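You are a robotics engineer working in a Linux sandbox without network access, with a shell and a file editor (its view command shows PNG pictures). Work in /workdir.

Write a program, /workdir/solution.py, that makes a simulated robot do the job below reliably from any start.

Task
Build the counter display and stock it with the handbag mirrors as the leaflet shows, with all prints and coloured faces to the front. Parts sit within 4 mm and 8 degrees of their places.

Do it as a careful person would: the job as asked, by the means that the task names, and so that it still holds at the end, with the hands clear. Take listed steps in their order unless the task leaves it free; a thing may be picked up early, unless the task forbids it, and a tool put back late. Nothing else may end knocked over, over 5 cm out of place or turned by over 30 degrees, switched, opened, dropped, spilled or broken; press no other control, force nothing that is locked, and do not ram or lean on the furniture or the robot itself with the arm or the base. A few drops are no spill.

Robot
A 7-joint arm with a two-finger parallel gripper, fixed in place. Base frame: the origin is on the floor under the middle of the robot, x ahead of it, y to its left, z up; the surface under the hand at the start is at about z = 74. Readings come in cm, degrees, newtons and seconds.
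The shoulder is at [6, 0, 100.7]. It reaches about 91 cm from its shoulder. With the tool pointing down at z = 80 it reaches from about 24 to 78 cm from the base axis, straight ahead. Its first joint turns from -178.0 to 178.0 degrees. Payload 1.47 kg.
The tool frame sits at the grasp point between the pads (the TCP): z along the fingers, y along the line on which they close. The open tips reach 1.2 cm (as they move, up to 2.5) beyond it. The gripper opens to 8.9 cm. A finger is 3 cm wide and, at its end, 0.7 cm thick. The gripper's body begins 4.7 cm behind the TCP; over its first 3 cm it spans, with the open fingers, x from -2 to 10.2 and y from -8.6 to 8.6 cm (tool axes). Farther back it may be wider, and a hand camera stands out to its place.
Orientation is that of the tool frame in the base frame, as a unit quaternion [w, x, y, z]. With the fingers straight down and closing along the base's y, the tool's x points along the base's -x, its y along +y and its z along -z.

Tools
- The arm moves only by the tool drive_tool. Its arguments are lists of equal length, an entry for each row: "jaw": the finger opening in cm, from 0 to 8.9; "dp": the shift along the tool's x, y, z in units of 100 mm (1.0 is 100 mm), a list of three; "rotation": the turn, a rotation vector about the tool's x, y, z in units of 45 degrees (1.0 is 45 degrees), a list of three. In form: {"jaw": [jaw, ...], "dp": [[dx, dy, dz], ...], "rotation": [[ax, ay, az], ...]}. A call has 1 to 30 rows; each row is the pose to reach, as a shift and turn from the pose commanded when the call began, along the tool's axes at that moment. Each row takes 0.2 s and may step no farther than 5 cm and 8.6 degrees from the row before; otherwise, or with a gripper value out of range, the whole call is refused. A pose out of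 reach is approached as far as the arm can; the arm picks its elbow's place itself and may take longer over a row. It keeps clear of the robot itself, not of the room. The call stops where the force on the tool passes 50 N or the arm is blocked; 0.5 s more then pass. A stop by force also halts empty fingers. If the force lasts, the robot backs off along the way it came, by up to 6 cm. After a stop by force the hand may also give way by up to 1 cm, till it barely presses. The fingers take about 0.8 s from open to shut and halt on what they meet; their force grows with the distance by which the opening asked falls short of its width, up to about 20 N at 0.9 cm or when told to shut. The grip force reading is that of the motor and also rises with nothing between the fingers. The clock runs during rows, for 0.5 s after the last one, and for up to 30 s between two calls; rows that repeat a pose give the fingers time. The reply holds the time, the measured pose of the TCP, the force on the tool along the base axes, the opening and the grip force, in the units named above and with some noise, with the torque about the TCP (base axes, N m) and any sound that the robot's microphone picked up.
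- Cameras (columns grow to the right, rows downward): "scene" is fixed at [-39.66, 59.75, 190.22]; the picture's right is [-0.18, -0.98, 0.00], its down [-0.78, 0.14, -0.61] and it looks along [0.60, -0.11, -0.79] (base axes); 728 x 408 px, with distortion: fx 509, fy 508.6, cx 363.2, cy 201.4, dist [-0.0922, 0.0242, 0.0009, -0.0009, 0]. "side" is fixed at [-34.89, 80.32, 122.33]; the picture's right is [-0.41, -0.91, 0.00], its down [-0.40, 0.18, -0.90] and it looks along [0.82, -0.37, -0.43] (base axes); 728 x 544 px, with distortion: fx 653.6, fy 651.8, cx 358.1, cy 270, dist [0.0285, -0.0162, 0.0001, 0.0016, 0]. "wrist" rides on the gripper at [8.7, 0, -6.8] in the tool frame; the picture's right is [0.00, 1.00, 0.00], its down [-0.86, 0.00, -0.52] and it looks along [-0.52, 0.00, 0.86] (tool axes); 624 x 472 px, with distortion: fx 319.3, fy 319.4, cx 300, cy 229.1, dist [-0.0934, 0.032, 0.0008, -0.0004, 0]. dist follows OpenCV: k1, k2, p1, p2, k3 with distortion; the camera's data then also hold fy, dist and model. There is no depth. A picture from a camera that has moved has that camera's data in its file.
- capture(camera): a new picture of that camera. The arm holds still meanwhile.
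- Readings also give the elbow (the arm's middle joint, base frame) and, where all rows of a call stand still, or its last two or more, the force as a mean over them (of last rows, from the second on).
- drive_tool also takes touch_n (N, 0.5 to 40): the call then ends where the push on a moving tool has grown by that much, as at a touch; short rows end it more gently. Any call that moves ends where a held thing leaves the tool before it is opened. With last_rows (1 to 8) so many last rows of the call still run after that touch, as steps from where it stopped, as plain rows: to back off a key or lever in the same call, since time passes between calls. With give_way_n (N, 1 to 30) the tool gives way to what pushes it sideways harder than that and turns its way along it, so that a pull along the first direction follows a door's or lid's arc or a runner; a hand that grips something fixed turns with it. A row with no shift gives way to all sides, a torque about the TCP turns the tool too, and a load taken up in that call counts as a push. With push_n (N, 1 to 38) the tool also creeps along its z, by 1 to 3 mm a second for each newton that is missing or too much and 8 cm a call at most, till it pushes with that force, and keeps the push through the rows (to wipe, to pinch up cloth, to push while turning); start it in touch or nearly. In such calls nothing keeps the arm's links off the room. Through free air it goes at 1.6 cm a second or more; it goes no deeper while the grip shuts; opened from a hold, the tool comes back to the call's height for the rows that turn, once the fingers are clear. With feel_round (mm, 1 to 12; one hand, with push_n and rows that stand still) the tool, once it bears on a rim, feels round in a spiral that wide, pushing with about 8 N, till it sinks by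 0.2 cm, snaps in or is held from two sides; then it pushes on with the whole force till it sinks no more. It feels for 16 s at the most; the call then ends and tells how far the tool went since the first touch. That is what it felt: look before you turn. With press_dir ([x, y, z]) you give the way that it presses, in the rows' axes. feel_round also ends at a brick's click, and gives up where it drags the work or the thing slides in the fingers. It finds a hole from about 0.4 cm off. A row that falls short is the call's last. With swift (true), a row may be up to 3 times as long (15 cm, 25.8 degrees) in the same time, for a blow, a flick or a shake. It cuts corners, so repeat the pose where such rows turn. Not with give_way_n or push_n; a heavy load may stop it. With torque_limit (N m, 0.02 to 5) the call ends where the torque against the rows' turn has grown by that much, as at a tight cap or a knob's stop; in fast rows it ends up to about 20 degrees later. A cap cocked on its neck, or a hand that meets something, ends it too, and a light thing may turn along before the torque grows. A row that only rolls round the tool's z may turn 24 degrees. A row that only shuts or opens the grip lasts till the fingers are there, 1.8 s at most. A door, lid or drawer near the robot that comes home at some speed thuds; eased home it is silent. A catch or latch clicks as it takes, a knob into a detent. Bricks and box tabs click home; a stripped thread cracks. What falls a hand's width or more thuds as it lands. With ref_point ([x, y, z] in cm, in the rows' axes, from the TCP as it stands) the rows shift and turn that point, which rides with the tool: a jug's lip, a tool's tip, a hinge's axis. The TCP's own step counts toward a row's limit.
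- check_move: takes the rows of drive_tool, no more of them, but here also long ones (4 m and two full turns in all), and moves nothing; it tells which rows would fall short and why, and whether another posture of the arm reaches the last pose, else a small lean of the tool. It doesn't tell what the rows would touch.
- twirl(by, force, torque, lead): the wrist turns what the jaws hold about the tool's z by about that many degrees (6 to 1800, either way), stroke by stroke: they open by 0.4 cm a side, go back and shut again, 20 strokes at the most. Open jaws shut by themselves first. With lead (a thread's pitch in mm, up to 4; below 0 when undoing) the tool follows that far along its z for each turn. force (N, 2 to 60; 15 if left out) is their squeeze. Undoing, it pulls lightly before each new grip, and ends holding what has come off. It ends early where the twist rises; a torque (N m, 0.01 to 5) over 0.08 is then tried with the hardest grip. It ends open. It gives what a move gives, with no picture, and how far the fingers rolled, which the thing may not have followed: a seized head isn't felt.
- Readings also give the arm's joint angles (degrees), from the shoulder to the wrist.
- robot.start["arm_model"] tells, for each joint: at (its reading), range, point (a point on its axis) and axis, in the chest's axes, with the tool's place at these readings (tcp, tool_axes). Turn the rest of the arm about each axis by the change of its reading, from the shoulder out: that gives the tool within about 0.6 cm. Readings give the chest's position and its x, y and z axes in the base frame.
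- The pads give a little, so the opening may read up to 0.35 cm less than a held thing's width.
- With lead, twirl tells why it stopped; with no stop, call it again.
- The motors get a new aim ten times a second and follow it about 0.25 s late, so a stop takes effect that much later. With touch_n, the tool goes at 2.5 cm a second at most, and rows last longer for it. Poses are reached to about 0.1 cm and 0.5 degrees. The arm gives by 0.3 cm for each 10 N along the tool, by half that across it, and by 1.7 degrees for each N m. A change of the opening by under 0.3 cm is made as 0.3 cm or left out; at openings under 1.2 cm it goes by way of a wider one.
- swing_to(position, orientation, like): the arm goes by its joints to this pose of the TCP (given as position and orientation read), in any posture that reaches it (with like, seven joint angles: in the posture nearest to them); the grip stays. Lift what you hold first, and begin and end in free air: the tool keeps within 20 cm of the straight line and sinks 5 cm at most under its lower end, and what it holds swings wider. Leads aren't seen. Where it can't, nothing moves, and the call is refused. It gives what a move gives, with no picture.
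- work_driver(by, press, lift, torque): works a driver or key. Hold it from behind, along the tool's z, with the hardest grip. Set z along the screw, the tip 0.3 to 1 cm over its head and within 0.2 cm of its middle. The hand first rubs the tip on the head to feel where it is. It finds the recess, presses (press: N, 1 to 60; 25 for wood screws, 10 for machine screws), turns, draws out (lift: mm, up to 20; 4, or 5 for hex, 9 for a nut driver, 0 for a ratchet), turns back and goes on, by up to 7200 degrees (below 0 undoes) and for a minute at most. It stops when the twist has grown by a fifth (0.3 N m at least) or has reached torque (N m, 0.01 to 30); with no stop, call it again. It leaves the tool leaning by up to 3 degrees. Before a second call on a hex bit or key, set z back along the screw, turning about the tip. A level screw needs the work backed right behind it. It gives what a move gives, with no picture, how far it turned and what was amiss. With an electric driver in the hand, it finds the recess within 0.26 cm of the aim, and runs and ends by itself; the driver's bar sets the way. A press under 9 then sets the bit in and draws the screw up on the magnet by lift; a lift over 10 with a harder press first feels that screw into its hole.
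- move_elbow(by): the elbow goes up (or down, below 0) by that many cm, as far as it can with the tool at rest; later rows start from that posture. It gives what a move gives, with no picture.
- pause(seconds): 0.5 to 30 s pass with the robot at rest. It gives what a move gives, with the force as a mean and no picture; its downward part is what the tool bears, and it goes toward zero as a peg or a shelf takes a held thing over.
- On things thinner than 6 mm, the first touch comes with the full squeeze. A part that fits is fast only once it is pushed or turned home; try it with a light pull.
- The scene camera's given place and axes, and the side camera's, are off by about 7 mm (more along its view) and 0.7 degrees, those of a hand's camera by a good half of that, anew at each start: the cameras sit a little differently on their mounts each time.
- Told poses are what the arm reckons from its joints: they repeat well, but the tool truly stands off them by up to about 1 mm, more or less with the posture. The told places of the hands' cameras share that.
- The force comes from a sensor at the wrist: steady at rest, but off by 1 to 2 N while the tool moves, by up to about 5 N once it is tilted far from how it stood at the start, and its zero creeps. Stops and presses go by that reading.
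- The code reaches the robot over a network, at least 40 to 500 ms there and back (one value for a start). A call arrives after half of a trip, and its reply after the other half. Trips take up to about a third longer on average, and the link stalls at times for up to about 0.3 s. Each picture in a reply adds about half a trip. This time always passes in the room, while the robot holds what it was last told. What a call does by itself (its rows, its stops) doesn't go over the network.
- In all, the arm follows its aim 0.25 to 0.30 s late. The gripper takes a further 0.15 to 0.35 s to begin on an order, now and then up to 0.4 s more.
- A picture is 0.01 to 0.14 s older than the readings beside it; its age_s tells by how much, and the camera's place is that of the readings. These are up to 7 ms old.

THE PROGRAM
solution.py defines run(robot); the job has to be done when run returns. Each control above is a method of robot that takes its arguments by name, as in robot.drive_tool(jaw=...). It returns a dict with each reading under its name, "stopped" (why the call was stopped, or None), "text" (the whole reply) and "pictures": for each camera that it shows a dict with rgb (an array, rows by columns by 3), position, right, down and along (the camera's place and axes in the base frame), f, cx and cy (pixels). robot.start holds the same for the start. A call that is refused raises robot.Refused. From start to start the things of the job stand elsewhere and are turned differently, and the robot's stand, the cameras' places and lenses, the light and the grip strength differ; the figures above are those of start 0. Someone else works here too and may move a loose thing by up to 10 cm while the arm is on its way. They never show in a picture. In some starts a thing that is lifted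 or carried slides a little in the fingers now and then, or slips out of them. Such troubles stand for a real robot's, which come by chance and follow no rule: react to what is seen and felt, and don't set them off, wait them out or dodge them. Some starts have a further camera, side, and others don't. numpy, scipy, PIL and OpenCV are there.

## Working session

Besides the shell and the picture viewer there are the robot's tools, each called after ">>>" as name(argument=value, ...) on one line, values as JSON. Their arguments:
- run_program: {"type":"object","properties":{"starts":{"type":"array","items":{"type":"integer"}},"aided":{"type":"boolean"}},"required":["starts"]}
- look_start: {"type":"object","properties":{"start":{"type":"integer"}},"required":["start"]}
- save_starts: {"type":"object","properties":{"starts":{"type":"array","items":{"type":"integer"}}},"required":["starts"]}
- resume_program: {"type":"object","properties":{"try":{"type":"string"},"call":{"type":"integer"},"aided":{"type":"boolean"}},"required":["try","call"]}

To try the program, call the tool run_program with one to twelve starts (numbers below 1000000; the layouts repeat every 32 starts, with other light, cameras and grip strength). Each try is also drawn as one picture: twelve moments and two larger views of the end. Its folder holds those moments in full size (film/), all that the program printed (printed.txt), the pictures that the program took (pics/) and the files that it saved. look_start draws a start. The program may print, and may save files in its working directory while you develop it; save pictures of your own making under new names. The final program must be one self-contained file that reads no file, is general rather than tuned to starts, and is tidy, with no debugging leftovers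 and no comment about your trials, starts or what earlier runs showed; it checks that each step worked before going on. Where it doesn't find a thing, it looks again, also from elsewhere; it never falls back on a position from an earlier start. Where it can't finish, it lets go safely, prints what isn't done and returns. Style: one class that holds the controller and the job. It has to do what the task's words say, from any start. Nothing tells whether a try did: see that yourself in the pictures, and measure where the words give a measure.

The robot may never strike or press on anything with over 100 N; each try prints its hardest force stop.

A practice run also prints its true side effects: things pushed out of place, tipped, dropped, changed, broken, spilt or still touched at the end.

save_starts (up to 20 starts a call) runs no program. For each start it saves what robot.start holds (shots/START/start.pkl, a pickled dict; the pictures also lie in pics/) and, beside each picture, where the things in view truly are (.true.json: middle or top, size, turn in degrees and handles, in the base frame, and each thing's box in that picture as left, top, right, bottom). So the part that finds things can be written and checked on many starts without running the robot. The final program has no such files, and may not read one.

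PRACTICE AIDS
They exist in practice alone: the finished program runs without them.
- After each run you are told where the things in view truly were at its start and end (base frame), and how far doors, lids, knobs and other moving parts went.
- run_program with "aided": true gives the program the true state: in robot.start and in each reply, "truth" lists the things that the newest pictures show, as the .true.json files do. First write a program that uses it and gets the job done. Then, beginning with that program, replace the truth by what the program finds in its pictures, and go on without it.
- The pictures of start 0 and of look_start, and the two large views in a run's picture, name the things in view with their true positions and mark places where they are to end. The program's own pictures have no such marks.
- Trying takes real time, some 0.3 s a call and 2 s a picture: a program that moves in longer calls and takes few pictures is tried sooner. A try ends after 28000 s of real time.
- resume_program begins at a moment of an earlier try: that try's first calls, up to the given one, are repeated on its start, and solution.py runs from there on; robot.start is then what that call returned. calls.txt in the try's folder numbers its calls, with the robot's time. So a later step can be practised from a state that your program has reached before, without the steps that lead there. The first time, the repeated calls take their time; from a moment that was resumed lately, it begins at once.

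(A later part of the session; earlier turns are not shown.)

```bash
cd /workdir && ls dev runs | head -80 && sed -n 1,420p dev/core.py
```

```text
dev:
__pycache__
best.pkl
build.sh
core.py
core_021.py
core_026.py
core_027.py
core_030.py
core_032.py
core_v1.py
dr.py
exp1.py
exp10.py
exp2.py
exp3.py
exp4.py
exp5.py
exp6.py
exp7.py
exp8.py
exp9.py
fronts.py
fv.py
h16.npy
hooks.py
last.py
lg.py
lib0.py
m1.py
m2.py
m3.py
m4.py
m5.py
m6.py
m7.py
meas.py
mock.py
mv.py
pp.py
sheet.py
sl.py
st.py
st1.py
t_149.py
t_149b.py
t_alt.py
t_b1.py
t_cal.py
t_cal2.py
t_cal3.py
t_dbg.py
t_drop.py
t_drop2.py
t_entry.py
t_f1.py
t_f2.py
t_fall.py
t_fin.py
t_fin2.py
t_h1.py
t_hold.py
t_ik.py
t_lean.py
t_loc.py
t_m1.py
t_m2.py
t_m3.py
t_m4.py
t_m5.py
t_mast.py
t_p1.py
t_plan.py
t_play.py
t_post.py
t_prof.py
t_prop.py
t_q.py
t_r1.py
t_r2.py
"""Build the counter display and stock it with the handbag mirrors.

Lengths are in cm and poses are 4 x 4 matrices. Every thing has a model: sampled edges that
are fitted to the pictures, and boxes for occlusion and collision tests. A model's z is up and
its front (print, coloured face, low step) looks along its -y.
"""
from collections import Counter
from contextlib import suppress
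from functools import lru_cache
from itertools import product
from types import SimpleNamespace

import cv2
import numpy as np
from scipy.spatial import cKDTree
from scipy.spatial.transform import Rotation

DEG = np.pi / 180


# ---------------------------------------------------------------- poses and boxes

def twist(d):
    """Pose from a shift and a rotation vector."""
    pose = np.eye(4)
    pose[:3, :3] = cv2.Rodrigues(np.array(d[3:], float))[0]
    pose[:3, 3] = d[:3]
    return pose


def untwist(pose):
    return np.r_[pose[:3, 3], Rotation.from_matrix(pose[:3, :3]).as_rotvec()]


def frame(x=0.0, y=0.0, z=0.0, yaw=0.0):
    return twist([x, y, z, 0, 0, yaw * DEG])


def turn(axis, degrees):
    return twist(np.r_[0, 0, 0, np.eye(3)["xyz".index(axis)] * degrees * DEG])


def inv(pose):
    return np.linalg.inv(pose)


def apply(pose, points):
    return np.asarray(points, float) @ pose[:3, :3].T + pose[:3, 3]


def unit(v):
    return v / np.maximum(np.linalg.norm(v, axis=-1, keepdims=True), 1e-9)


def heading(v):
    return np.arctan2(v[1], v[0]) / DEG


def apart(a, b):
    """Distance (cm) and angle (degrees) between two poses."""
    d = untwist(inv(a) @ b)
    return np.linalg.norm(d[:3]), np.linalg.norm(d[3:]) / DEG


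def between(a, b, shares):
    d = untwist(inv(a) @ b)
    return [a @ twist(d * s) for s in shares]


def box(x0, x1, y0, y1, z0, z1):
    """A box, as the map from the cube with corners at +-1."""
    lo, hi = np.array([x0, y0, z0], float), np.array([x1, y1, z1], float)
    return frame(*(lo + hi) / 2) @ np.diag(np.r_[np.abs(hi - lo) / 2, 1])


def beam(a, b, radius):
    """A box round the stretch from a to b."""
    z = unit(b - a)
    x = unit(np.cross(z, [0.01, 0.02, 1.0]))
    pose = np.eye(4)
    pose[:3] = np.c_[x * radius, np.cross(z, x) * radius, (b - a) / 2 + z * radius * 0.7, (a + b) / 2]
    return pose


def gap_between(first, second, far=6.0):
    """Smallest gap between two sets of boxes (separating axes); below 0 where they overlap."""
    if not len(first) or not len(second):
        return far
    span_a, span_b = (np.abs(s[:, :3, :3]).sum(2) for s in (first, second))
    rough = np.abs(first[:, None, :3, 3] - second[None, :, :3, 3]) - span_a[:, None] - span_b[None]
    i, j = np.nonzero(rough.max(2) < far)
    if not len(i):
        return far
    a, b = (s[:, :3, :3].transpose(0, 2, 1) for s in (first[i], second[j]))
    axes = unit(np.concatenate([a, b, np.cross(a[:, :, None], b[:, None]).reshape(-1, 9, 3)], 1))
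    gaps = np.abs(axes @ (first[i, :3, 3] - second[j, :3, 3])[:, :, None])[..., 0]
    gaps -= np.abs(axes @ np.concatenate([a, b], 1).transpose(0, 2, 1)).sum(2)
    gaps[np.linalg.norm(axes, axis=2) < 0.5] = -np.inf
    return min(far, gaps.max(1).min())


def grown(boxes, by):
    boxes = np.array(boxes).reshape(-1, 4, 4)
    half = np.linalg.norm(boxes[:, :3, :3], axis=1, keepdims=True)
    boxes[:, :3, :3] *= np.maximum(half + by, 0.01) / half
    return boxes


def within(points, boxes):
    """Which points lie in one of the boxes."""
    into = np.linalg.inv(boxes)
    return (np.abs(into[:, :3, :3] @ points.T + into[:, :3, 3:]) < 1).all(1).any(0)


def corners(boxes):
    return (boxes @ np.array(list(product((-1, 1), (-1, 1), (-1, 1), [1]))).T).transpose(0, 2, 1)[..., :3]


def hidden(points, eye, boxes):
    """Which points lie behind one of the boxes, as seen from the eye."""
    if not len(boxes) or not len(points):
        return np.zeros(len(points), bool)
    into = np.linalg.inv(boxes)
    start = (into[:, :3, :3] @ eye + into[:, :3, 3])[:, :, None]
    way = into[:, :3, :3] @ (points - eye).T
    way[np.abs(way) < 1e-9] = 1e-9
    near, far = (-1 - start) / way, (1 - start) / way
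    enter, leave = np.minimum(near, far).max(1), np.maximum(near, far).min(1)
    return ((enter < leave) & (enter < 1) & (leave > 0)).any(0)


# ---------------------------------------------------------------- models
# An edge sample is a row of point, tangent and radius; the radius is 0 on a sharp edge and,
# on a round bar, the signed distance from its axis to the outline.

def line(a, b, pitch=0.5, radius=0.0):
    a, b = np.array(a, float), np.array(b, float)
    n = max(1, int(np.linalg.norm(b - a) / pitch))
    shares = (np.arange(n)[:, None] + 0.75) / (n + 0.5)
    return np.c_[a + (b - a) * shares, np.tile(unit(b - a), (n, 1)), np.full(n, radius)]


def chain(points, pitch=0.5, radius=0.0):
    return np.vstack([line(a, b, pitch, radius) for a, b in zip(points[:-1], points[1:])])


def bar(points, radius, pitch=0.5):
    return np.vstack([chain(points, pitch, radius), chain(points, pitch, -radius)])


def rim(x, y, z, length, width, pitch=0.5):
    signs = [(-1, -1), (1, -1), (1, 1), (-1, 1), (-1, -1)]
    return chain([(x + i * length / 2, y + j * width / 2, z) for i, j in signs], pitch)


def ring(x, y, z, radius, n=16):
    a = np.arange(n) * 2 * np.pi / n
    return np.c_[x + radius * np.cos(a), y + radius * np.sin(a), np.full(n, z), -np.sin(a), np.cos(a), 0 * a, 0 * a]


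def slab(length, width, z0, z1, pitch=0.7):
    uprights = [line((i * length / 2, j * width / 2, z0), (i * length / 2, j * width / 2, z1), pitch)
                for i, j in product((-1, 1), repeat=2)]
    return np.vstack([rim(0, 0, z1, length, width, pitch), rim(0, 0, z0, length, width, 2 * pitch)] + uprights)


def moved(pose, edges):
    return np.c_[apply(pose, edges[:, :3]), edges[:, 3:6] @ pose[:3, :3].T, edges[:, 6]]


def model(edges, boxes, solid=None):
    """boxes lie within the thing and hide what is behind; solid encloses it."""
    solid = np.array(solid or boxes)
    hull = corners(solid).reshape(-1, 3)
    return SimpleNamespace(edges=np.vstack(edges), boxes=np.array(boxes), solid=solid, hull=hull,
                           middle=(hull.min(0) + hull.max(0)) / 2, bulk=solid[np.linalg.det(solid).argmax(), :3, 3])


def levers(shape):
    """How far the thing reaches from each of the axes through its middle."""
    half = (shape.hull - shape.middle).max(0)
    return np.maximum(2, np.sqrt(half @ half - half ** 2))


def plate(length, width, height, marks):
    return model([slab(length, width, 0, height)] + marks,
                 [box(-length / 2, length / 2, -width / 2, width / 2, 0, height)])


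def side_model():
    outline = [(-6.3, 0), (-6.3, 1.9), (-2.1, 1.9), (-2.1, 4.9), (2.1, 4.9), (2.1, 7.9), (6.3, 7.9), (6.3, 0),
               (3, 0), (3, -1.05), (-3, -1.05), (-3, 0), (-6.3, 0)]
    edges = [chain([(x, y, z) for y, z in outline], 0.35) for x in (-0.4, 0.4)]
    edges += [line((-0.4, y, z), (0.4, y, z), 0.19) for y, z in outline[:-1]]
    boxes = [box(-0.4, 0.4, -3, 3, -1.2, 0.5)]
    for y, z in LEDGES:
        boxes += [box(-0.4, 0.4, y - 2.1, 6.3, 0, z), box(-0.4, 0.4, y - 0.5, y + 0.5, z - 0.5, z + 0.85)]
        edges += [rim(0, y, z + 0.82, 0.8, 1.0, 0.25)]
        edges += [line((-0.4, y + d, z), (0.4, y + d, z), 0.19) for d in (-0.5, 0.5)]
    return model(edges, boxes)


def post_model():
    edges = [bar([(0, 0, 0.2), (0, 0, 16.2)], 0.7), bar([(0, 0, 16.5), (0, 0, 19.0)], 0.32, 0.3),
             ring(0, 0, 0.15, 0.7, 24), ring(0, 0, 16.28, 0.69, 72)]
    return model(edges, [box(-0.5, 0.5, -0.5, 0.5, 0, 16.25), box(-0.22, 0.22, -0.22, 0.22, 16, 19.3)],
                 [box(-0.68, 0.68, -0.68, 0.68, 0, 16.3), box(-0.32, 0.32, -0.32, 0.32, 16, 19.3)])


def header_model():
    edges = [line((-7.7, y, z), (7.7, y, z)) for y in (-0.25, 0.25) for z in (0, 5.5)]
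    for x in (-8.5, 8.5):
        edges += [bar([(x, 0, 0.1), (x, 0, 5.4)], 0.7), ring(x, 0, 5.47, 0.69), ring(x, 0, 0.05, 0.69)]
    board = [box(-8, 8, -0.25, 0.25, 0, 5.5)]
    return model(edges, *(board + [box(x - r, x + r, -r, r, 0, 5.5) for x in (-8.5, 8.5)] for r in (0.5, 0.7)))


def mirror_model(half_face):
    """half_face is the right half of the coloured face; a gold rim runs round it."""
    face, arch = (half + [(-x, z) for x, z in half[-2::-1]] for half in (
        half_face, [(1.6, 3.3), (1.58, 4.32), (1.46, 4.91), (1.15, 5.42), (0.64, 5.78), (0, 5.9)]))
    edges = [chain([(x, -0.5, z) for x, z in face], 0.25), bar([(x, 0.25, z) for x, z in arch], 0.125, 0.25),
             chain([(1.054 * x, 0.425, 1.07 * z - 0.07) for x, z in face], 0.25),
             chain([(1.06 * x, -0.34, 1.055 * z - 0.05) for x, z in face], 0.4)]
    boxes = [box(-x, x, -0.47, 0.41, 0.3, z) for x, z in half_face if x > 0.5 and z > 1]
    boxes += [box(-2.85, 2.85, -0.49, -0.45, 0, 3.3)]
    return model(edges, boxes, [box(-2.9, 2.9, -0.5, 0.5, 0, 3.35), box(-1.7, 1.7, 0.1, 0.4, 3.35, 6.1)])


def card_model(width, blank, ink):
    """A card that leans back, with the (x, z) of spots that are white and of spots that are printed."""
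    lean, half = turn("x", -29), width / 2
    outline = [(-half, 0, 0), (half, 0, 0), (half, 0, 29.7), (-half, 0, 29.7), (-half, 0, 0)]
    card = model([moved(lean, chain(outline, 1.0))], [lean @ box(-half, half, 0, 0.6, 0, 29.7)],
                 [lean @ box(-half, half, 0, 12, 0, 29.7)])
    card.probes = [apply(lean, [(x, 0, z) for x, z in [*spots, *product((-edge, edge), (2, 5, 8, 11, 14))]])
                   for spots, edge in ((blank, half - 0.5), (ink, half + 1.3))]
    return card


LEDGES = [(-4.2, 1.9), (0.0, 4.9), (4.2, 7.9)]
DECK = 2.1
MODELS = {
    "base": plate(27, 20, DECK, [rim(x, 0, DECK, 0.96, 6.16, 0.3) for x in (-11.2, 11.2)]
                  + [rim(0, -8.2, DECK, 8.16, 0.54, 0.4)] + [ring(x, 8, DECK, 0.78, 20) for x in (-8.5, 8.5)]),
    "step": plate(25, 3.6, 1.8, [rim(x, 0, 1.8, 6.02, 1.18, 0.35) for x in (-6.7, 0, 6.7)]
                  + [rim(x, 0, 1.8, 0.96, 1.16, 0.3) for x in (-11.2, 11.2)]),
    "parts rack": plate(20, 14, 2.4, []),
    "mirror rack": plate(24, 12.5, 1.6, [rim(x, y, 1.6, 6.2, 1.3) for x in (-7.5, 0, 7.5) for y in (-4.2, 0, 4.2)]),
    "sign rack": plate(21.5, 9, 1.8, [rim(0, 2.2, 1.8, 18.8, 1.6)]),
    "ticket": model([slab(8, 0.37, 0, 3.2, 0.15)], [box(-4, 4, -0.185, 0.185, 0, 3.2)]),
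    "side": side_model(),
    "post": post_model(),
    "header": header_model(),
    "yellow": mirror_model([(0, 0.13), (2.55, 0.14), (2.73, 0.35), (2.62, 2.95), (2.45, 3.15), (0, 3.16)]),
    "blue": mirror_model([(0, 0.2), (1.0, 0.24), (2.0, 0.45), (2.5, 0.85), (2.73, 1.42), (2.62, 1.95), (2.3, 2.5),
                          (1.8, 2.88), (1.1, 3.08), (0, 3.18)]),
    "pink": mirror_model([(0, 0.13), (1.5, 0.15), (2.3, 0.27), (2.6, 0.6), (2.72, 1.35), (2.6, 2.0), (2.4, 2.55),
                          (2.0, 2.95), (1.3, 3.1), (0, 3.15)]),
    "leaflet": card_model(42, product(range(-18, 19, 4), (1.3, 11, 15)), product((-16, -8, 0, 8, 16), (4, 5, 6.5))),
    "plan": card_model(20.4, product((-9, -3.2, 3.2, 9), (7.5, 15.7)), product((-6.3, 0, 6.3), (2.1, 4.4, 10.3, 12.6))),
}

# What the racks hold at first; the mirrors' colours and the side that they face are read later.
CONTENTS = {
    "parts rack": [("side", frame(7, 0, 2.6)), ("side", frame(2, 0, 2.6)),
                   ("post", frame(-3.5, -1, 0.6)), ("post", frame(-6.7, 3.8, 0.6))],
    "sign rack": [("ticket", frame(0, -2.5, 0.9))],
    "mirror rack": [("pink", frame(x, y, 0.6)) for x in (-7.5, 0, 7.5) for y in (-4.2, 0, 4.2)],
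}
HEADER_SLOT = frame(0, 2.2, 0.5)
MIRRORS = ("yellow", "blue", "pink")
# Mean log red / green and log blue / green of the fronts, and of the blank and mirror backs:
# first as they stand in their racks, then as they lie in the open.
TINTS = {"ticket": [(1.65, -0.5)], "header": [(0.8, 0.2)], "blank": [(0.07, -0.12)],
         "yellow": [(0.63, -1.8), (0.25, -1.55)], "blue": [(-0.04, 0.07), (-0.8, 0.4)],
         "pink": [(0.76, -0.31), (0.35, 0.1)], "mirror": [(0.87, -1.28), (0.5, -0.85), (0.2, -0.45)]}
# Spots on the printed or coloured front.
FRONTS = {kind: np.array(list(product(np.linspace(-x, x, 9), [-y], np.linspace(*heights, 4))))
          for kind, x, y, heights in (("ticket", 3.2, 0.19, (1.4, 2.7)), ("header", 6.5, 0.25, (2, 4.8)),
                                      *((kind, 1.6, 0.5, (1.5, 2.6)) for kind in MIRRORS))}
# Spots in a post's shaft and in its pin.
BRASS = np.array([p for r, z0, z1 in ((0.4, 1, 15), (0.15, 16.8, 19))
                  for p in product((-r, 0, r), (-r, 0, r), np.linspace(z0, z1, 8))])
NOWHERE = frame(z=-100)


def grounded(shape, pose):
    """The pose shifted so that the thing touches the ground with its middle over the origin."""
    return frame(*-apply(pose, shape.middle)[:2], -apply(pose, shape.hull)[:, 2].min()) @ pose


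# The ways in which each thing can rest on level ground.
FLAT = [("x", 90), ("x", -90)]
RESTS = {kind: [grounded(MODELS[kind], turn(*t)) for t in [("z", 0), *turns]] for kind, turns in {
    "side": [("y", 90), ("y", -90)], "step": FLAT + [("x", 180), ("y", 90)], "post": FLAT[:1], "base": [],
    **{kind: FLAT for kind in FRONTS}, **{rack: [] for rack in CONTENTS}}.items()}

# Ranges of log brightness, log red / green and log blue / green, all taken against the counter.
COLOURS = {
    "purple": [(-3, 0.2), (0.35, 1.5), (0.25, 1.3)], "dark": [(-5, -0.75), (-0.2, 0.25), (-0.2, 0.25)],
    "wood": [(-1.4, 0.9), (0.25, 0.7), (-1.1, -0.35)], "brass": [(-2.5, 0.2), (0.4, 1.3), (-3.5, -1.1)],
    "white": [(0.15, 3), (-0.2, 0.25), (-0.35, 0.25)], "counter": [(-1.2, 0.3), (-0.16, 0.16), (-0.2, 0.2)],
}
# The colours by which each thing is looked for, and which of its boxes have them.
WHOLE = slice(None)
LOOKS = {"base": {"purple": WHOLE}, "step": {"dark": WHOLE}, "side": {"white": WHOLE}, "post": {"brass": WHOLE},
         "header": {"white": slice(1), "brass": slice(1, 3)}, "ticket": {"white": WHOLE},
         **{rack: {"wood": WHOLE} for rack in CONTENTS}, **{kind: {"any": WHOLE} for kind in MIRRORS}}


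def log_colour(linear):
    red, green, blue = np.moveaxis(np.log(linear + 0.004), -1, 0)
    return np.stack([(red + green + blue) / 3, red - green, blue - green], -1)


def likeness(colours, name):
    """How well the colours, taken against the counter, match the named one: 0 to 1."""
    if name == "any":
        return 1 - likeness(colours, "counter")
    low, high = np.array(COLOURS[name], np.float32).T
    return np.clip((np.minimum(colours - low, high - colours) / (0.3, 0.1, 0.14)).min(-1) + 0.5, 0, 1)


# ---------------------------------------------------------------- the hand and its grips

# The places of the hand camera and of the arm's flange on the tool, and the mast on the robot's stand.
MOUNT = frame(8.66, 0, -6.85) @ turn("y", -31.16) @ turn("z", 90)
FLANGE = (0, 0, -24.7)
MAST = box(-10.5, -9, 17, 18.5, 70, 170)


def finger_reach(gap):
    """How far the finger tips stand beyond the TCP."""
    return np.sqrt(5.5 ** 2 - (gap / 2 - 0.9) ** 2) - 3.0


@lru_cache(maxsize=200)
def hand_boxes(gap):
    """The gripper in the tool frame; the first eight boxes are the fingers and their links."""
    tip, pad = finger_reach(gap), gap / 2
    boxes = []
    for width, out, z0, z1 in ((1.52, 0.75, -0.6, 0), (1.52, 1.28, -4.0, -0.6),
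                               (1.75, 2.1, -5.2, -3.9), (1.75, 3.3, -6.2, -5.2)):
        boxes += [box(-width, width, s * pad, s * (pad + out), tip + z0, tip + z1) for s in (-1, 1)]
    links = 5.1 + 0.4 * gap
    boxes += [box(-1.75, 1.75, s * pad, s * links, -8.5, tip - 6.2) for s in (-1, 1)]
    return np.array(boxes + [
        box(-2.1, 2.1, -5.3, 5.3, -7.7, -4.7), box(-3.2, 3.2, -5.0, 5.0, -11, -7.7),
        box(-3.9, 3.9, -4.7, 4.7, -25, -11), box(-5.6, -3.3, -1.8, 1.8, -12.4, -8.2),
        box(7.2, 10.9, -2.2, 2.2, -9.9, -5.9), box(3.3, 9, -1.2, 1.2, -13.5, -8.5)])


def downward(azimuth, tilt=0.0):
    """Tool orientation: the camera looks towards azimuth, and the fingers lean that way by tilt."""
    return turn("z", azimuth) @ turn("y", 180 - tilt)


def grips(point, azimuths, width, opening, bite, cost=0.0, axes=np.eye(4), shift=0.0, tilts=range(-130, 131, 10)):
    """Ways to pinch a thing at the point, which lies bite behind the tips and shift off the middle of the pads."""
    pinch = frame(x=shift, z=finger_reach(width) - bite)
    return [SimpleNamespace(tool=frame(*point) @ axes @ downward(azimuth, tilt) @ inv(pinch), pinch=pinch,
                            width=width, opening=opening, cost=cost)
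            for azimuth in azimuths for tilt in tilts]


def low_grips(point, azimuths, width, opening, height, cost, axes=np.eye(4)):
    """Ways to pinch a point that is only height above the ground: square with the tips, or aslant with a corner."""
    margin, square = 0.68 * height, range(-180, 180, 90)
    aslant = [a + b for a in square for b in (20, 35, 45, 55, 70)]
    return grips(point, azimuths, width, opening, 0.9 * height, cost, axes, 0, square) + [
        g for s in (-1, 1)
        for g in grips(point, azimuths, width, opening, margin, cost, axes, s * (1.52 - margin), aslant)]


def clear_of(kind, *groups):
    """The grips in which nothing but the pads touches the part."""
    return [g for group in groups for g in group
            if all(gap_between(g.tool @ hand_boxes(gap), MODELS[kind].solid) > 0.05
                   for gap in (g.width + 0.4, g.opening))]


ACROSS_X, ACROSS_Y, ACROSS_Z = (90, -90), (0, 180), turn("x", 90)
MIRROR_GRIPS = clear_of(
    "pink", *(grips((0, 0.25, 4.7), [azimuth], 3.4, 4.8, bite, cost + extra) for azimuth, extra in ((90, 0), (-90, 2))
              for bite, cost in ((1.2, 0), (0.95, 0.3), (0.6, 2))),
    *(low_grips((0, 0.25, z), ACROSS_X, 3.4, 4.6, height, cost)
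      for z, height, cost in ((4.6, 1.25, 2.8), (4.6, 0.75, 3.5), (4.1, 0.75, 3.5))),
    *(grips((0, 0.25, 5.0), ACROSS_X, 3.4, 4.4, bite, cost, tilts=(-90, 90)) for bite, cost in ((0.7, 2.5), (0.22, 6))),
    *(low_grips((0, 0, z), ACROSS_X, 5.7, opening, 0.5, cost + 7.0 - opening)
      for z, cost in ((1.5, 3), (2.0, 4)) for opening in (7.0, 6.3)),
    grips((0, 0, 3.05), ACROSS_Y, 6.0, 6.8, 0.47, 5, ACROSS_Z, tilts=(0, 180)),
    grips((0, 0, 2.2), ACROSS_Y, 1.0, 2.4, 1.0, 3))
GRIPS = {
    "side": clear_of(
        "side", *(grips((0, y, z), ACROSS_X, 0.8, 2.4, bite, cost) for y, z, bite, cost in (
            (3.7, 6.2, 1.5, 0), (0.8, 3.5, 1.5, 0.3), (-1.4, 3.0, 1.3, 0.4), (-3.6, 1.6, 0.6, 0.8))),
        grips((0, 4.2, 6.9), ACROSS_Y, 4.2, 5.4, 0.8, 0.6), low_grips((0, 4.2, 6.9), ACROSS_Y, 4.2, 5.4, 0.4, 3),
        low_grips((0, 0, 2.28), ACROSS_Y, 6.8, 8.0, 0.4, 4, ACROSS_Z)),
    "step": clear_of(
        "step", *(grips((x, 0, 1.0), ACROSS_Y, 3.6, opening, 0.65, 0.04 * x * x + 0.5 * (5.2 - opening))
                  for x in (0, 2.5, -2.5, 5, -5) for opening in (5.2, 4.3)),
        *(low_grips((x, 0, 0.9), ACROSS_Y, 3.6, 5.2, 0.9, 3) for x in (-3, 3)),
        *(low_grips((x, 0, 0.9), ACROSS_Y, 1.8, 3.4, 1.6, 3, ACROSS_Z) for x in (-3, 3))),
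    "post": clear_of("post", grips((0, 0, 14.4), range(0, 360, 30), 1.4, 3.2, 1.6),
                     *(low_grips((0, 0, z), ACROSS_X, 1.4, opening, 0.7, 2 + 0.1 * (z - 9) ** 2 + 3.2 - opening)
                       for z in (4, 7, 10, 13) for opening in (3.2, 2.1))),
    "ticket": clear_of("ticket", grips((0, 0, 2.4), ACROSS_Y, 0.4, 1.5, 0.75),
                       *(low_grips((0, 0, z), ACROSS_X, 8.0, 8.9, 0.2, 4) for z in (1.6, 2.8)),
                       grips((0, 0, 1.6), ACROSS_Y, 3.2, 4.4, 0.17, 4, ACROSS_Z, tilts=(0, 180))),
    "header": clear_of("header", *(grips((x, 0, 4.2), ACROSS_Y, 0.5, 2.6, 1.3, 0.1 * x * x) for x in (0, 3, -3)),
                       *(low_grips((x, 0, 2.75), ACROSS_Y, 5.5, opening, 0.7, 10 + 0.1 * x * x - opening, ACROSS_Z)
                         for x in (0, 4, -4) for opening in (7.0, 6.2))),
    **{kind: MIRROR_GRIPS for kind in MIRRORS},
}

# ---------------------------------------------------------------- the job

# How deep each part goes into its seat, and the turns about z that leave it as it was.
DEPTH = {"side": 1.1, "step": 1.0, "post": 1.4, "ticket": 1.0, "header": 3.5, "yellow": 1.2, "blue": 1.2, "pink": 1.2}
```

```bash
cd /workdir && sed -n 420,900p dev/core.py
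```

```text
DEPTH = {"side": 1.1, "step": 1.0, "post": 1.4, "ticket": 1.0, "header": 3.5, "yellow": 1.2, "blue": 1.2, "pink": 1.2}
SYMMETRY = {"step": (0, 180), "post": range(0, 360, 30)}
# The leaflet's rows from the top, left to right as seen from the front.
ROWS = {"top": ("pink", "yellow", "blue"), "middle": ("blue", "pink", "yellow"), "bottom": ("yellow", "blue", "pink")}
# Middle and radius of the stretch of counter that is searched.
WORKPLACE = np.array([35.0, 8.0]), 78
STANDOFF = 7.0
# How far a part can shift and turn in its seat.
PLAY = (0.08, 0.08, 0.03, 0.4, 0.4, 0.6)
# How far each joint sweeps the hand, against the first.
SWEEP = np.array([1, 1, 1, 1, 0.5, 0.5, 0.3])
# Where a seat is felt for, in cm along the pads and across them.
SEARCH = 0.11 * np.array([(0, 0)] * 2 + [(s * along, s * across) for along, across in (
    (1, 0), (0, 1), (2.2, 0), (3.4, 0), (1, 1), (1, -1), (4.6, 0), (0, 2), (5.8, 0)) for s in (1, -1)])


class Trouble(Exception):
    """A step did not work."""


class NoWay(Trouble):
    """The arm has no safe way to a pose."""


class DisplayBuilder:
    """The controller and the job."""

    def __init__(self, robot):
        self.robot = robot
        self.random = np.random.default_rng(0)
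        self.hand = SimpleNamespace(kind="hand", on=None, rel=np.eye(4), lost=False)
        self.things, self.stages, self.seats, self.in_the_way = [], [], [], []
        self.base = self.grip = self.hold = self.area = None
        self.setbacks = Counter()
        self.table = 74.0
        self.counter = np.zeros(3)
        self.mount_error = np.eye(4)
        self.take_reply(robot.start)
        self.aim, self.jaw = self.tool, min(self.gap, 8.9)
        arm, chest = robot.start["arm_model"], np.eye(4)
        chest[:3] = np.c_[np.array(robot.start["chest axes"]).T, robot.start["chest position"]]
        self.arm = SimpleNamespace(
            at=np.array(arm["at"]) * DEG, range=np.array(arm["range"]) * DEG, points=apply(chest, arm["point"]),
            axes=unit(np.array(arm["axis"]) @ chest[:3, :3].T),
            tool=chest @ np.r_[np.c_[np.array(arm["tool_axes"]).T, arm["tcp"]], [[0, 0, 0, 1]]])
        self.shoulder = self.arm.points[1]

    # ------------------------------------------------------------ the things

    def add(self, kind, rel, on=None):
        """A thing rides on another, on the hand or on the counter (None); loose ones lie where they came to rest."""
        thing = SimpleNamespace(kind=kind, model=MODELS[kind], rel=rel, on=on, placed=False, loose=False, lost=False,
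                                last=rel, hints=[], searches=0, least_share=0.5 if kind == "step" else 0.35)
        self.things.append(thing)
        return thing

    def pose(self, thing):
        return np.eye(4) if thing is None else self.pose(thing.on) @ thing.rel

    def middle(self, thing):
        return apply(self.pose(thing), thing.model.middle)

    def put(self, thing, pose, on):
        thing.on, thing.rel = on, inv(self.pose(on)) @ pose

    @property
    def held(self):
        return next(iter(self.riders(self.hand)), None)

    def known(self):
        return [t for t in self.things if not self.root(t).lost]

    def riders(self, thing):
        return [t for t in self.things if t.on is thing]

    def of_kind(self, *kinds):
        return [t for t in self.things if t.kind in kinds]

    def family(self, thing):
        return [thing] + [t for rider in self.riders(thing) for t in self.family(rider)]

    def root(self, thing):
        return thing if thing.on is None else self.root(thing.on)

    def obstacles(self, but=()):
        """Boxes round everything that the hand could hit; the counter comes last."""
        boxes = [self.pose(t) @ t.model.solid for t in self.things
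                 if t.on is not self.hand and not any(t is b for b in but)]
        return np.concatenate(boxes + [[MAST, box(-150, 150, -150, 150, 0, self.table)]])

    # ------------------------------------------------------------ kinematics

    def forward(self, joints):
        """Tool pose, and a point and the direction of each joint axis."""
        pose, points, axes = np.eye(4), [], []
        for point, axis, angle in zip(self.arm.points, self.arm.axes, joints - self.arm.at):
            points.append(apply(pose, point))
            axes.append(pose[:3, :3] @ axis)
            step = twist([0, 0, 0, *(axis * angle)])
            step[:3, 3] = point - step[:3, :3] @ point
            pose = pose @ step
        return pose @ self.arm.tool, np.array(points), np.array(axes)

    def inverse(self, goal, seed):
        """Joints near the seed that reach the goal with the elbow up and off the stops, or None."""
        low, high = self.arm.range.T + [[10 * DEG], [-10 * DEG]]
        low[1], low[3] = -60 * DEG, 25 * DEG
        joints = np.clip(seed, low, high)
        for count in range(40):
            pose, points, axes = self.forward(joints)
            error = np.r_[goal[:3, 3] - pose[:3, 3], 30 * cv2.Rodrigues(goal[:3, :3] @ pose[:3, :3].T)[0].ravel()]
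            jacobian = np.r_[np.cross(axes, pose[:3, 3] - points).T, 30 * axes.T]
            free = np.ones(7)
            for _ in range(2):
                step = free * (jacobian.T @ np.linalg.solve(jacobian * free @ jacobian.T + np.eye(6), error))
                free *= ~((joints <= low) & (step < 0) | (joints >= high) & (step > 0))
            if count < 25 and free.all():
                spare = np.linalg.svd(jacobian)[2][-1]
                step -= spare * (spare @ (joints * [0, 0, 0.7, 0, 0.2, 0, 0]))
            step = np.clip(joints + step * min(1, 0.4 / max(np.abs(step).max(), 1e-9)), low, high) - joints
            if np.abs(step).max() < 0.002:
                break
            joints = joints + step
        return joints if np.linalg.norm(error) < 0.15 else None

    def strain(self, joints):
        """How awkward a posture is: a swung elbow, a stretched arm, joints near their stops."""
        near = np.clip(0.45 - np.minimum(joints - self.arm.range[:, 0], self.arm.range[:, 1] - joints), 0, None)
        swung = 0.3 * (joints[2] ** 2 + joints[4] ** 2) + 2 * (np.sin(joints[1]) * np.sin(joints[2])) ** 2
        return swung + 6 * near @ near + 6 * max(0, 0.8 - joints[3]) ** 2

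    def posture(self, goal):
        """The least awkward joints that reach the goal, or None."""
        flange = apply(goal, FLANGE) - self.shoulder
        if np.linalg.norm(flange) > 72.5:
            return None
        azimuth = heading(flange)
        roll = (azimuth - heading(goal[:3, 1]) + 90) % 360 - 180
        seeds = [(0, roll)] if abs(roll) < 140 else [(60, 165), (-60, -165), (-60, 165), (60, -165), (0, roll)]
        found = [self.inverse(goal, np.array([azimuth - 0.7 * swivel, 15, swivel, 110, 0, 60, wrist]) * DEG)
                 for swivel, wrist in seeds]
        return min((q for q in found if q is not None), key=self.strain, default=None)

    # ------------------------------------------------------------ moving

    def take_reply(self, reply):
        w, x, y, z = reply["orientation"]
        self.hand.rel = twist(np.r_[reply["position"], Rotation.from_quat([x, y, z, w]).as_rotvec()])
        self.joints = np.array(reply["joint angles"]) * DEG
        self.gap = reply["finger_gap"]
        self.stopped = reply["stopped"]

    @property
    def tool(self):
        return self.hand.rel

    def follow(self, poses, **options):
        """Drive through the poses; False if the arm was stopped on the way."""
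        for first in range(0, len(poses), 30):
            path = [self.aim, *poses[first:first + 30]]
            rows = np.array([untwist(inv(self.aim) @ p) for p in path[1:]])
            self.take_reply(self.robot.drive_tool(
                jaw=[self.jaw] * len(rows), dp=(rows[:, :3] / 10).tolist(),
                rotation=(rows[:, 3:] / (45 * DEG)).tolist(), **options))
            self.aim = path[-1]
            if self.stopped:
                way = [p for a, b in zip(path, path[1:]) for p in between(a, b, np.linspace(0, 1, 20))]
                self.aim = min(way, key=lambda p: np.linalg.norm((p - self.tool)[:3]))
            if np.any(np.array(apart(self.aim, self.tool)) > (0.6, 2.5)):
                self.aim = self.tool
            self.check_grip()
            if self.stopped:
                return False
        return True

    def check_grip(self):
        if self.held and ("left the tool" in (self.stopped or "") or self.gap < 0.6 * self.grip.width):
            self.aim = self.tool
            self.lose(self.held, "slipped out of the fingers")

    def glide(self, goal, pace=3.0, **options):
        """Move straight to the goal, by at most pace cm a row, and come to rest there."""
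        distance, angle = apart(self.aim, goal)
        n = int(max(distance / pace, angle / 6.0)) + 1
        shares = np.arange(1, n + 1) / n
        if n > 1 and pace > 1:
            shares = np.cumsum(np.r_[0.5, np.ones(n - 1), 0.5]) / n
        return self.follow(between(self.aim, goal, [*shares, 1]), **options)

    def set_jaw(self, opening):
        self.jaw = float(opening)
        self.follow([self.aim])

    def clearance(self, poses, obstacles, gap=None, load=None):
        """Smallest gap between the obstacles and the hand, with its load, at these poses."""
        body = hand_boxes(self.gap if gap is None else gap)
        if load is None:
            load = [t.rel @ t.model.solid for t in self.riders(self.hand)]
        body = np.concatenate([body, *load])
        return gap_between((np.array(poses)[:, None] @ body).reshape(-1, 4, 4), obstacles)

    def link_clearance(self, postures, obstacles):
        boxes = []
        for joints in postures:
            points = self.forward(joints)[1]
            boxes += [beam(points[3], points[4], 6.5), beam(points[4], points[6], 5.0)]
        return gap_between(np.array(boxes), obstacles)

    def raised(self, pose, joints, height):
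        """The pose lifted to a height, and drawn in or pushed out as far as the elbow's range needs."""
        if pose[2, 3] > height - 1:
            return pose, joints
        relief = unit((apply(pose, FLANGE) - self.shoulder) * [1, 1, 0]) * np.sign(joints[3] - 2.0)
        for draw in range(0, 28, 3):
            lifted = frame(*relief * draw + [0, 0, height - pose[2, 3]]) @ pose
            found = self.inverse(lifted, joints)
            if found is not None and min(joints[3] - 0.05, 0.5) < found[3] < max(joints[3], 2.7):
                return lifted, found
        return None, None

    def rise(self):
        """Lift the hand off whatever it is close to."""
        if self.clearance([self.tool], self.obstacles()) < 4:
            pose = self.raised(self.aim, self.joints, self.aim[2, 3] + 6)[0]
            if pose is not None:
                self.glide(pose, 1.0)

    def ascents(self, pose, joints, heights, obstacles):
        """For each height, the way up from the pose or None: straight up to a bend, and on to the top."""
        gap = self.clearance([pose], obstacles)
        need, bend = min(1.5, gap - 0.3, 0.4 * gap), pose
        for height in heights:
            top, found = self.raised(pose, joints, height)
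            if top is None or self.clearance(between(bend, top, np.linspace(0, 1, 14)), obstacles) < need:
                yield None
                continue
            bend = top if np.allclose(top[:2], pose[:2]) else bend
            yield SimpleNamespace(bend=bend, top=top, joints=found)

    def route(self, goal, end, lift=True):
        """The ways up from the tool and from the goal to the lowest clear swing."""
        obstacles, best = self.obstacles(), (0.0, None)
        heights = np.arange(4 * (min(self.tool[2, 3], goal[2, 3]) // 4), self.table + 56, 4.0)
        for up, down in zip(self.ascents(self.tool, self.joints, heights * lift, obstacles),
                            self.ascents(goal, end, heights, obstacles)):
            if up is None or down is None:
                continue
            count = 3 + int(np.abs((down.joints - up.joints) * SWEEP).max() / 0.03)
            postures = np.linspace(up.joints, down.joints, count)
            room = min(self.clearance([self.forward(q)[0] for q in postures], obstacles),
                       self.link_clearance(postures[::3], obstacles) + 1)
            if room > 4.0:
                return up, down
            if room > best[0] + 0.5:
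                best = room, (up, down)
        if best[1] is None:
            raise NoWay("there is no clear way")
        return best[1]

    def swing(self, goal, end):
        """Go by the joints, in legs short enough to stay close to the planned arc; False if stopped."""
        begin, done = self.joints, 0.0
        leg = 1 / (int(np.abs((end - begin) * SWEEP).max() / (65 * DEG)) + 1)
        while done < 0.999:
            joints = begin + (end - begin) * min(1, done + leg)
            pose = goal if done + leg > 0.999 else self.forward(joints)[0]
            x, y, z, w = Rotation.from_matrix(pose[:3, :3]).as_quat().tolist()
            try:
                self.take_reply(self.robot.swing_to(position=pose[:3, 3].tolist(), orientation=[w, x, y, z],
                                                    like=(joints / DEG).tolist()))
            except self.robot.Refused:
                leg /= 2
                if leg < 0.03:
                    raise NoWay("the arm cannot swing that way") from None
                continue
            self.aim, done = self.tool if self.stopped else pose, done + leg
            self.check_grip()
            if self.stopped:
                return False
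        return True

    def travel(self, goal):
        """Bring the hand to the goal, clear of everything that is known."""
        end = self.posture(goal)
        if end is None:
            raise NoWay("a pose is out of reach")
        obstacles, going = self.obstacles(), True
        need = min(2.0, self.clearance([self.tool, goal], obstacles) - 0.3)
        if np.abs(end - self.joints).max() > 35 * DEG or \
                self.clearance(between(self.tool, goal, np.linspace(0, 1, 20)), obstacles) < need:
            up, down = self.route(goal, end)
            while going and up.top is not self.tool:
                stage = up.top if up.bend is self.tool else up.bend
                going = self.glide(stage)
                up, down = self.route(goal, end, lift=apart(self.tool, stage)[0] < 1.0)
            going = going and self.swing(down.top, down.joints) and (down.bend is down.top or self.glide(down.bend))
        if not (going and self.glide(goal)) or apart(self.tool, goal)[0] > 1.0:
            raise Trouble(f"the arm did not arrive ({self.stopped})")

    # ------------------------------------------------------------ pictures and model fitting

    def snap(self):
        """A picture of the hand camera, whose told place also gives the finest reading of the tool's pose."""
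        picture, told = self.robot.capture(camera="wrist")["pictures"]["wrist"], np.eye(4)
        u, _, vt = np.linalg.svd(np.array([picture["right"], picture["down"], picture["along"]]).T)
        told[:3] = np.c_[u @ vt, picture["position"]]
        self.hand.rel = told @ inv(MOUNT)
        rgb = np.asarray(picture["rgb"])
        return SimpleNamespace(
            rgb=rgb, linear=cv2.GaussianBlur((rgb.astype(np.float32) / 255) ** 2.2, (0, 0), 0.65), told=told,
            tool=self.tool, gap=self.gap, focal=np.array([picture["f"], picture.get("fy", picture["f"])]),
            centre=np.array([picture["cx"], picture["cy"]]), dist=picture.get("dist", np.zeros(5)), maps=None)

    def camera(self, view):
        return view.told @ self.mount_error

    def project(self, view, points, border=3):
        """Pixels of the points, and which of them are in the picture."""
        local = apply(inv(self.camera(view)), points)
        x, y = (local[..., k] / np.maximum(local[..., 2], 0.1) for k in (0, 1))
        k1, k2, p1, p2 = view.dist[:4]
        r = np.minimum(x * x + y * y, 4)
        gain = 1 + k1 * r + k2 * r * r
        pixels = np.stack([x * gain + 2 * p1 * x * y + p2 * (r + 2 * x * x),
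                           y * gain + p1 * (r + 2 * y * y) + 2 * p2 * x * y], -1) * view.focal + view.centre
        size = np.array(view.rgb.shape[1::-1])
        return pixels, (local[..., 2] > 1) & ((pixels > border) & (pixels < size - 1 - border)).all(-1)

    def blockers(self, view, but=()):
        """Boxes that hide things in this view."""
        boxes = [view.tool @ grown(hand_boxes(view.gap)[:-2], 0.12)]
        for thing in self.known():
            if not any(thing is b for b in but):
                boxes.append(view.tool @ thing.rel @ grown(thing.model.solid, 0.08) if thing.on is self.hand
                             else self.pose(thing) @ grown(thing.model.boxes, 0.08))
        return np.concatenate(boxes)

    def outline(self, view, edges, boxes):
        """The edge samples that the view shows: points, pixels, normals and pixel gradients."""
        camera = self.camera(view)
        points = edges[:, :3] + edges[:, 6:] * unit(np.cross(edges[:, 3:6], edges[:, :3] - camera[:3, 3]))
        pixels, shown = self.project(view, points, 5)
        along = self.project(view, points + 0.01 * edges[:, 3:6])[0] - pixels
        scale = 0.01 * view.focal[0] / np.linalg.norm(points - camera[:3, 3], axis=1)
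        shown &= np.linalg.norm(along, axis=1) > 0.2 * scale
        shown[shown] = ~hidden(points[shown], camera[:3, 3], boxes)
        points, pixels, normals = points[shown], pixels[shown], unit(along[shown]) @ [[0, 1], [-1, 0]]
        trust = np.ones(len(points))
        if len(points):
            i, j = cKDTree(pixels).query_pairs(7, output_type="ndarray").T
            across = np.abs(((pixels[i] - pixels[j]) * normals[i]).sum(1))
            crowded = (np.abs((normals[i] * normals[j]).sum(1)) > 0.97) & (across > 0.5) & (across < 2.8)
            trust[np.r_[i[crowded], j[crowded]]] = 0.2
        slope = np.stack([self.project(view, points + 0.01 * axis)[0] - pixels for axis in np.eye(3)], 2) / 0.01
        return SimpleNamespace(points=points, pixels=pixels, normals=normals, slope=slope, trust=trust)

    @staticmethod
    def pixel_motion(seen, axes):
        """Pixel shift of each sample per unit of shift and turn along the given frame's axes."""
        spin = np.cross(axes[:3, :3].T[None], (seen.points - axes[:3, 3])[:, None]).transpose(0, 2, 1)
        return np.concatenate([seen.slope @ axes[:3, :3], seen.slope @ spin], 2)

    @staticmethod
    def nearest_edges(view, seen, reach):
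        """Offset (px) along each normal to the likeliest edge in the picture, and its strength, 0 to 1."""
        steps = np.arange(-np.ceil(reach) - 1, np.ceil(reach) + 1.1, 0.5)
        across = seen.pixels[:, None] + seen.normals[:, None] * steps[:, None]
        along = seen.normals[:, None] @ [[0, 1], [-1, 0]]
        profile = sum(cv2.remap(view.linear, (across + k * along).astype(np.float32), None, cv2.INTER_LINEAR,
                                borderMode=cv2.BORDER_REPLICATE) for k in (-2, -1, 0, 1, 2)) / 5
        rise = profile[:, 2:] - profile[:, :-2]
        level = profile[:, 2:-2].max(1, keepdims=True) * 0.1 + profile[:, 1:-1] + 0.004
        contrast = 116 * np.linalg.norm(rise / level ** 0.545, axis=2)
        rise, steps = np.linalg.norm(rise, axis=2), steps[1:-1]
        peak = (rise[:, 1:-1] >= rise[:, :-2]) & (rise[:, 1:-1] > rise[:, 2:])
        merit = peak * contrast[:, 1:-1] / (contrast[:, 1:-1] + 20) * np.exp(-(steps[1:-1] / reach) ** 2)
        rows, best = np.arange(len(merit)), merit.argmax(1) + 1
        before, top, after = (rise[rows, best + k] for k in (-1, 0, 1))
        offset = steps[best] + np.clip(0.25 * (before - after) / np.minimum(before - 2 * top + after, -1e-9), -0.5, 0.5)
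        strength = contrast[rows, best] * (merit.max(1) > 0)
        return offset, strength ** 2 / (strength ** 2 + 25)

    @staticmethod
    def edge_layers(view, faint):
        """Edge strength, 0 to 1, for each of eight directions of the normal; and where it is at its crest."""
        image = cv2.GaussianBlur(view.rgb.astype(np.float32), (0, 0), 0.9)
        gx, gy = (cv2.Sobel(image, cv2.CV_32F, *d, scale=1 / 8) for d in ((1, 0), (0, 1)))
        xx, xy, yy = (gx * gx).sum(2), (gx * gy).sum(2), (gy * gy).sum(2)
        angle, power = np.arctan2(2 * xy, xx - yy), xx + yy
        layers = [power / (power + faint) * np.clip(np.cos(angle - k * np.pi / 4), 0, 1) ** 3 for k in range(8)]
        return np.array(layers, np.float32), power > 0.55 * cv2.dilate(power, np.ones((3, 3)))

    def edge_maps(self, view):
        """Edge evidence for each direction, at three degrees of blur."""
        if view.maps is None:
            layers = self.edge_layers(view, 60)[0]
            view.maps = np.array([[cv2.GaussianBlur(layer, (0, 0), blur) - 0.7 * cv2.blur(layer, (31, 31))
                                   for layer in layers] for blur in (4.0, 2.0, 0.8)], np.float16)
        return view.maps

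    def best_shift(self, sights, spread):
        """Search the spread for the small motion that lays the samples on the most edges."""
        tracks = []
        for view, seen, motion in sights:
            pick = self.random.permutation(len(motion))[:160]
            layer = np.round(np.arctan2(*seen.normals[pick].T[::-1]) / (np.pi / 8)).astype(int) % 8
            tracks.append((self.edge_maps(view), layer, seen.pixels[pick], motion[pick], seen.trust[pick] ** 0.3))
        total = sum(track[4].sum() for track in tracks)
        shifts = np.r_[np.zeros((1, 6)), self.random.uniform(-2.2, 2.2, (4000, 6)) * spread]
        for level, keep, scatter in ((0, 60, 0.35), (1, 30, 0.18), (1, 15, 0.08), (2, 8, 0.04), (2, 1, 0)):
            score = -0.004 * ((shifts / spread) ** 2).sum(1)
            for maps, layer, pixels, motion, trust in tracks:
                limits = np.array(maps.shape[:1:-1])[:, None] - 1
                spots = np.clip(pixels[:, :, None] + motion @ shifts.T + 0.5, 0, limits).astype(int)
                score += trust @ maps[level, layer[:, None], spots[:, 1], spots[:, 0]].astype(np.float32) / total
            shifts = shifts[np.argsort(-score)[:keep]]
            best, copies = shifts[0], np.repeat(shifts, 1500 // keep, 0)
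            shifts = np.r_[shifts, copies + self.random.normal(0, scatter, copies.shape) * spread]
        return best

    def fit(self, group, views, spread, axes=None, start=None, calibrate=False, hunt=True):
        """Fit group[0], with the other things of the group riding along, to the views.

        spread is the doubt in its pose (cm and degrees) along the axes, which are its own
        unless given; for a held thing, poses are in the tool frame. Returns the pose, the share
        of edges found, and how many were in sight.
        """
        thing, held = group[0], group[0].on is self.hand
        rels = [inv(self.pose(thing)) @ self.pose(t) for t in group]
        edges = np.vstack([moved(rel, t.model.edges) for rel, t in zip(rels, group)])
        boxes = grown(np.concatenate([rel @ t.model.boxes for rel, t in zip(rels, group)]), -0.015)
        pose = prior = start if start is not None else thing.rel if held else self.pose(thing)
        axes = prior if axes is None else axes
        spread = np.array(spread, float) * [1, 1, 1, DEG, DEG, DEG]
        doubt = np.r_[spread, 0.4, 0.4, 0.7, 0.6 * DEG, 0.6 * DEG, 0.6 * DEG] if calibrate else spread
        others = [self.blockers(view, group) for view in views]

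        def sights():
            for view, blockers in zip(views, others):
                origin = view.tool if held else np.eye(4)
                place = origin @ pose
                seen = self.outline(view, moved(place, edges), np.concatenate([place @ boxes, blockers]))
                if len(seen.points):
                    yield view, seen, self.pixel_motion(seen, origin @ axes)

        first = list(sights())
        if sum(len(motion) for _, _, motion in first) < 12:
            return SimpleNamespace(pose=pose, share=0.0, count=0)
        blur = max(np.percentile(np.linalg.norm(motion * spread, axis=(1, 2)), 80) for _, _, motion in first)
        if blur > 2.5 and hunt and not calibrate:
            pose = axes @ twist(self.best_shift(first, spread)) @ inv(axes) @ pose
        for reach in (6, 5, 4, 3, 2, 2) if calibrate else (4, 3, 2, 1.6, 1.6):
            rows, offsets, weights, trust = [np.zeros((0, len(doubt)))], [[]], [[]], [[]]
            for view, seen, motion in sights():
                lead = np.zeros(seen.pixels.shape)
                if reach == 6:
                    slack = np.array([0.7, 0.7, 0.5, 0.005, 0.005, 0.015])
                    lead = motion @ self.best_shift([(view, seen, motion)], slack)
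                if calibrate:
                    motion = np.concatenate([motion, -self.pixel_motion(seen, self.camera(view))], 2)
                seen.pixels += lead
                offset, strength = self.nearest_edges(view, seen, reach)
                offset += (lead * seen.normals).sum(1)
                rows.append((seen.normals[:, :, None] * motion).sum(1))
                offsets.append(offset), weights.append(strength), trust.append(seen.trust)
            rows, offsets, weights, trust = (np.concatenate(v) for v in (rows, offsets, weights, trust))
            drift = np.r_[untwist(inv(axes) @ pose @ inv(prior) @ axes), untwist(self.mount_error)][:len(doubt)]
            step = np.zeros(len(doubt))
            for _ in range(4):
                miss = offsets - rows @ step
                weight = weights * trust / (1 + (miss / (0.3 * reach)) ** 2) ** 1.5
                weight /= 0.6 ** 2 * max(1, len(rows) / 150)
                normal = rows.T @ (rows * weight[:, None]) + np.diag(doubt ** -2)
                step = np.linalg.solve(normal, rows.T @ (weight * offsets) - drift / doubt ** 2)
            pose = axes @ twist(step[:6]) @ inv(axes) @ pose
            if calibrate:
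                self.mount_error = self.mount_error @ twist(step[6:])
        share = (trust * weights * np.exp(-(miss / 1.1) ** 4)).sum() / max(trust.sum(), 1)
        return SimpleNamespace(pose=pose, share=share, count=len(rows))

    def vantage(self, target, azimuth, pitch, distance):
```

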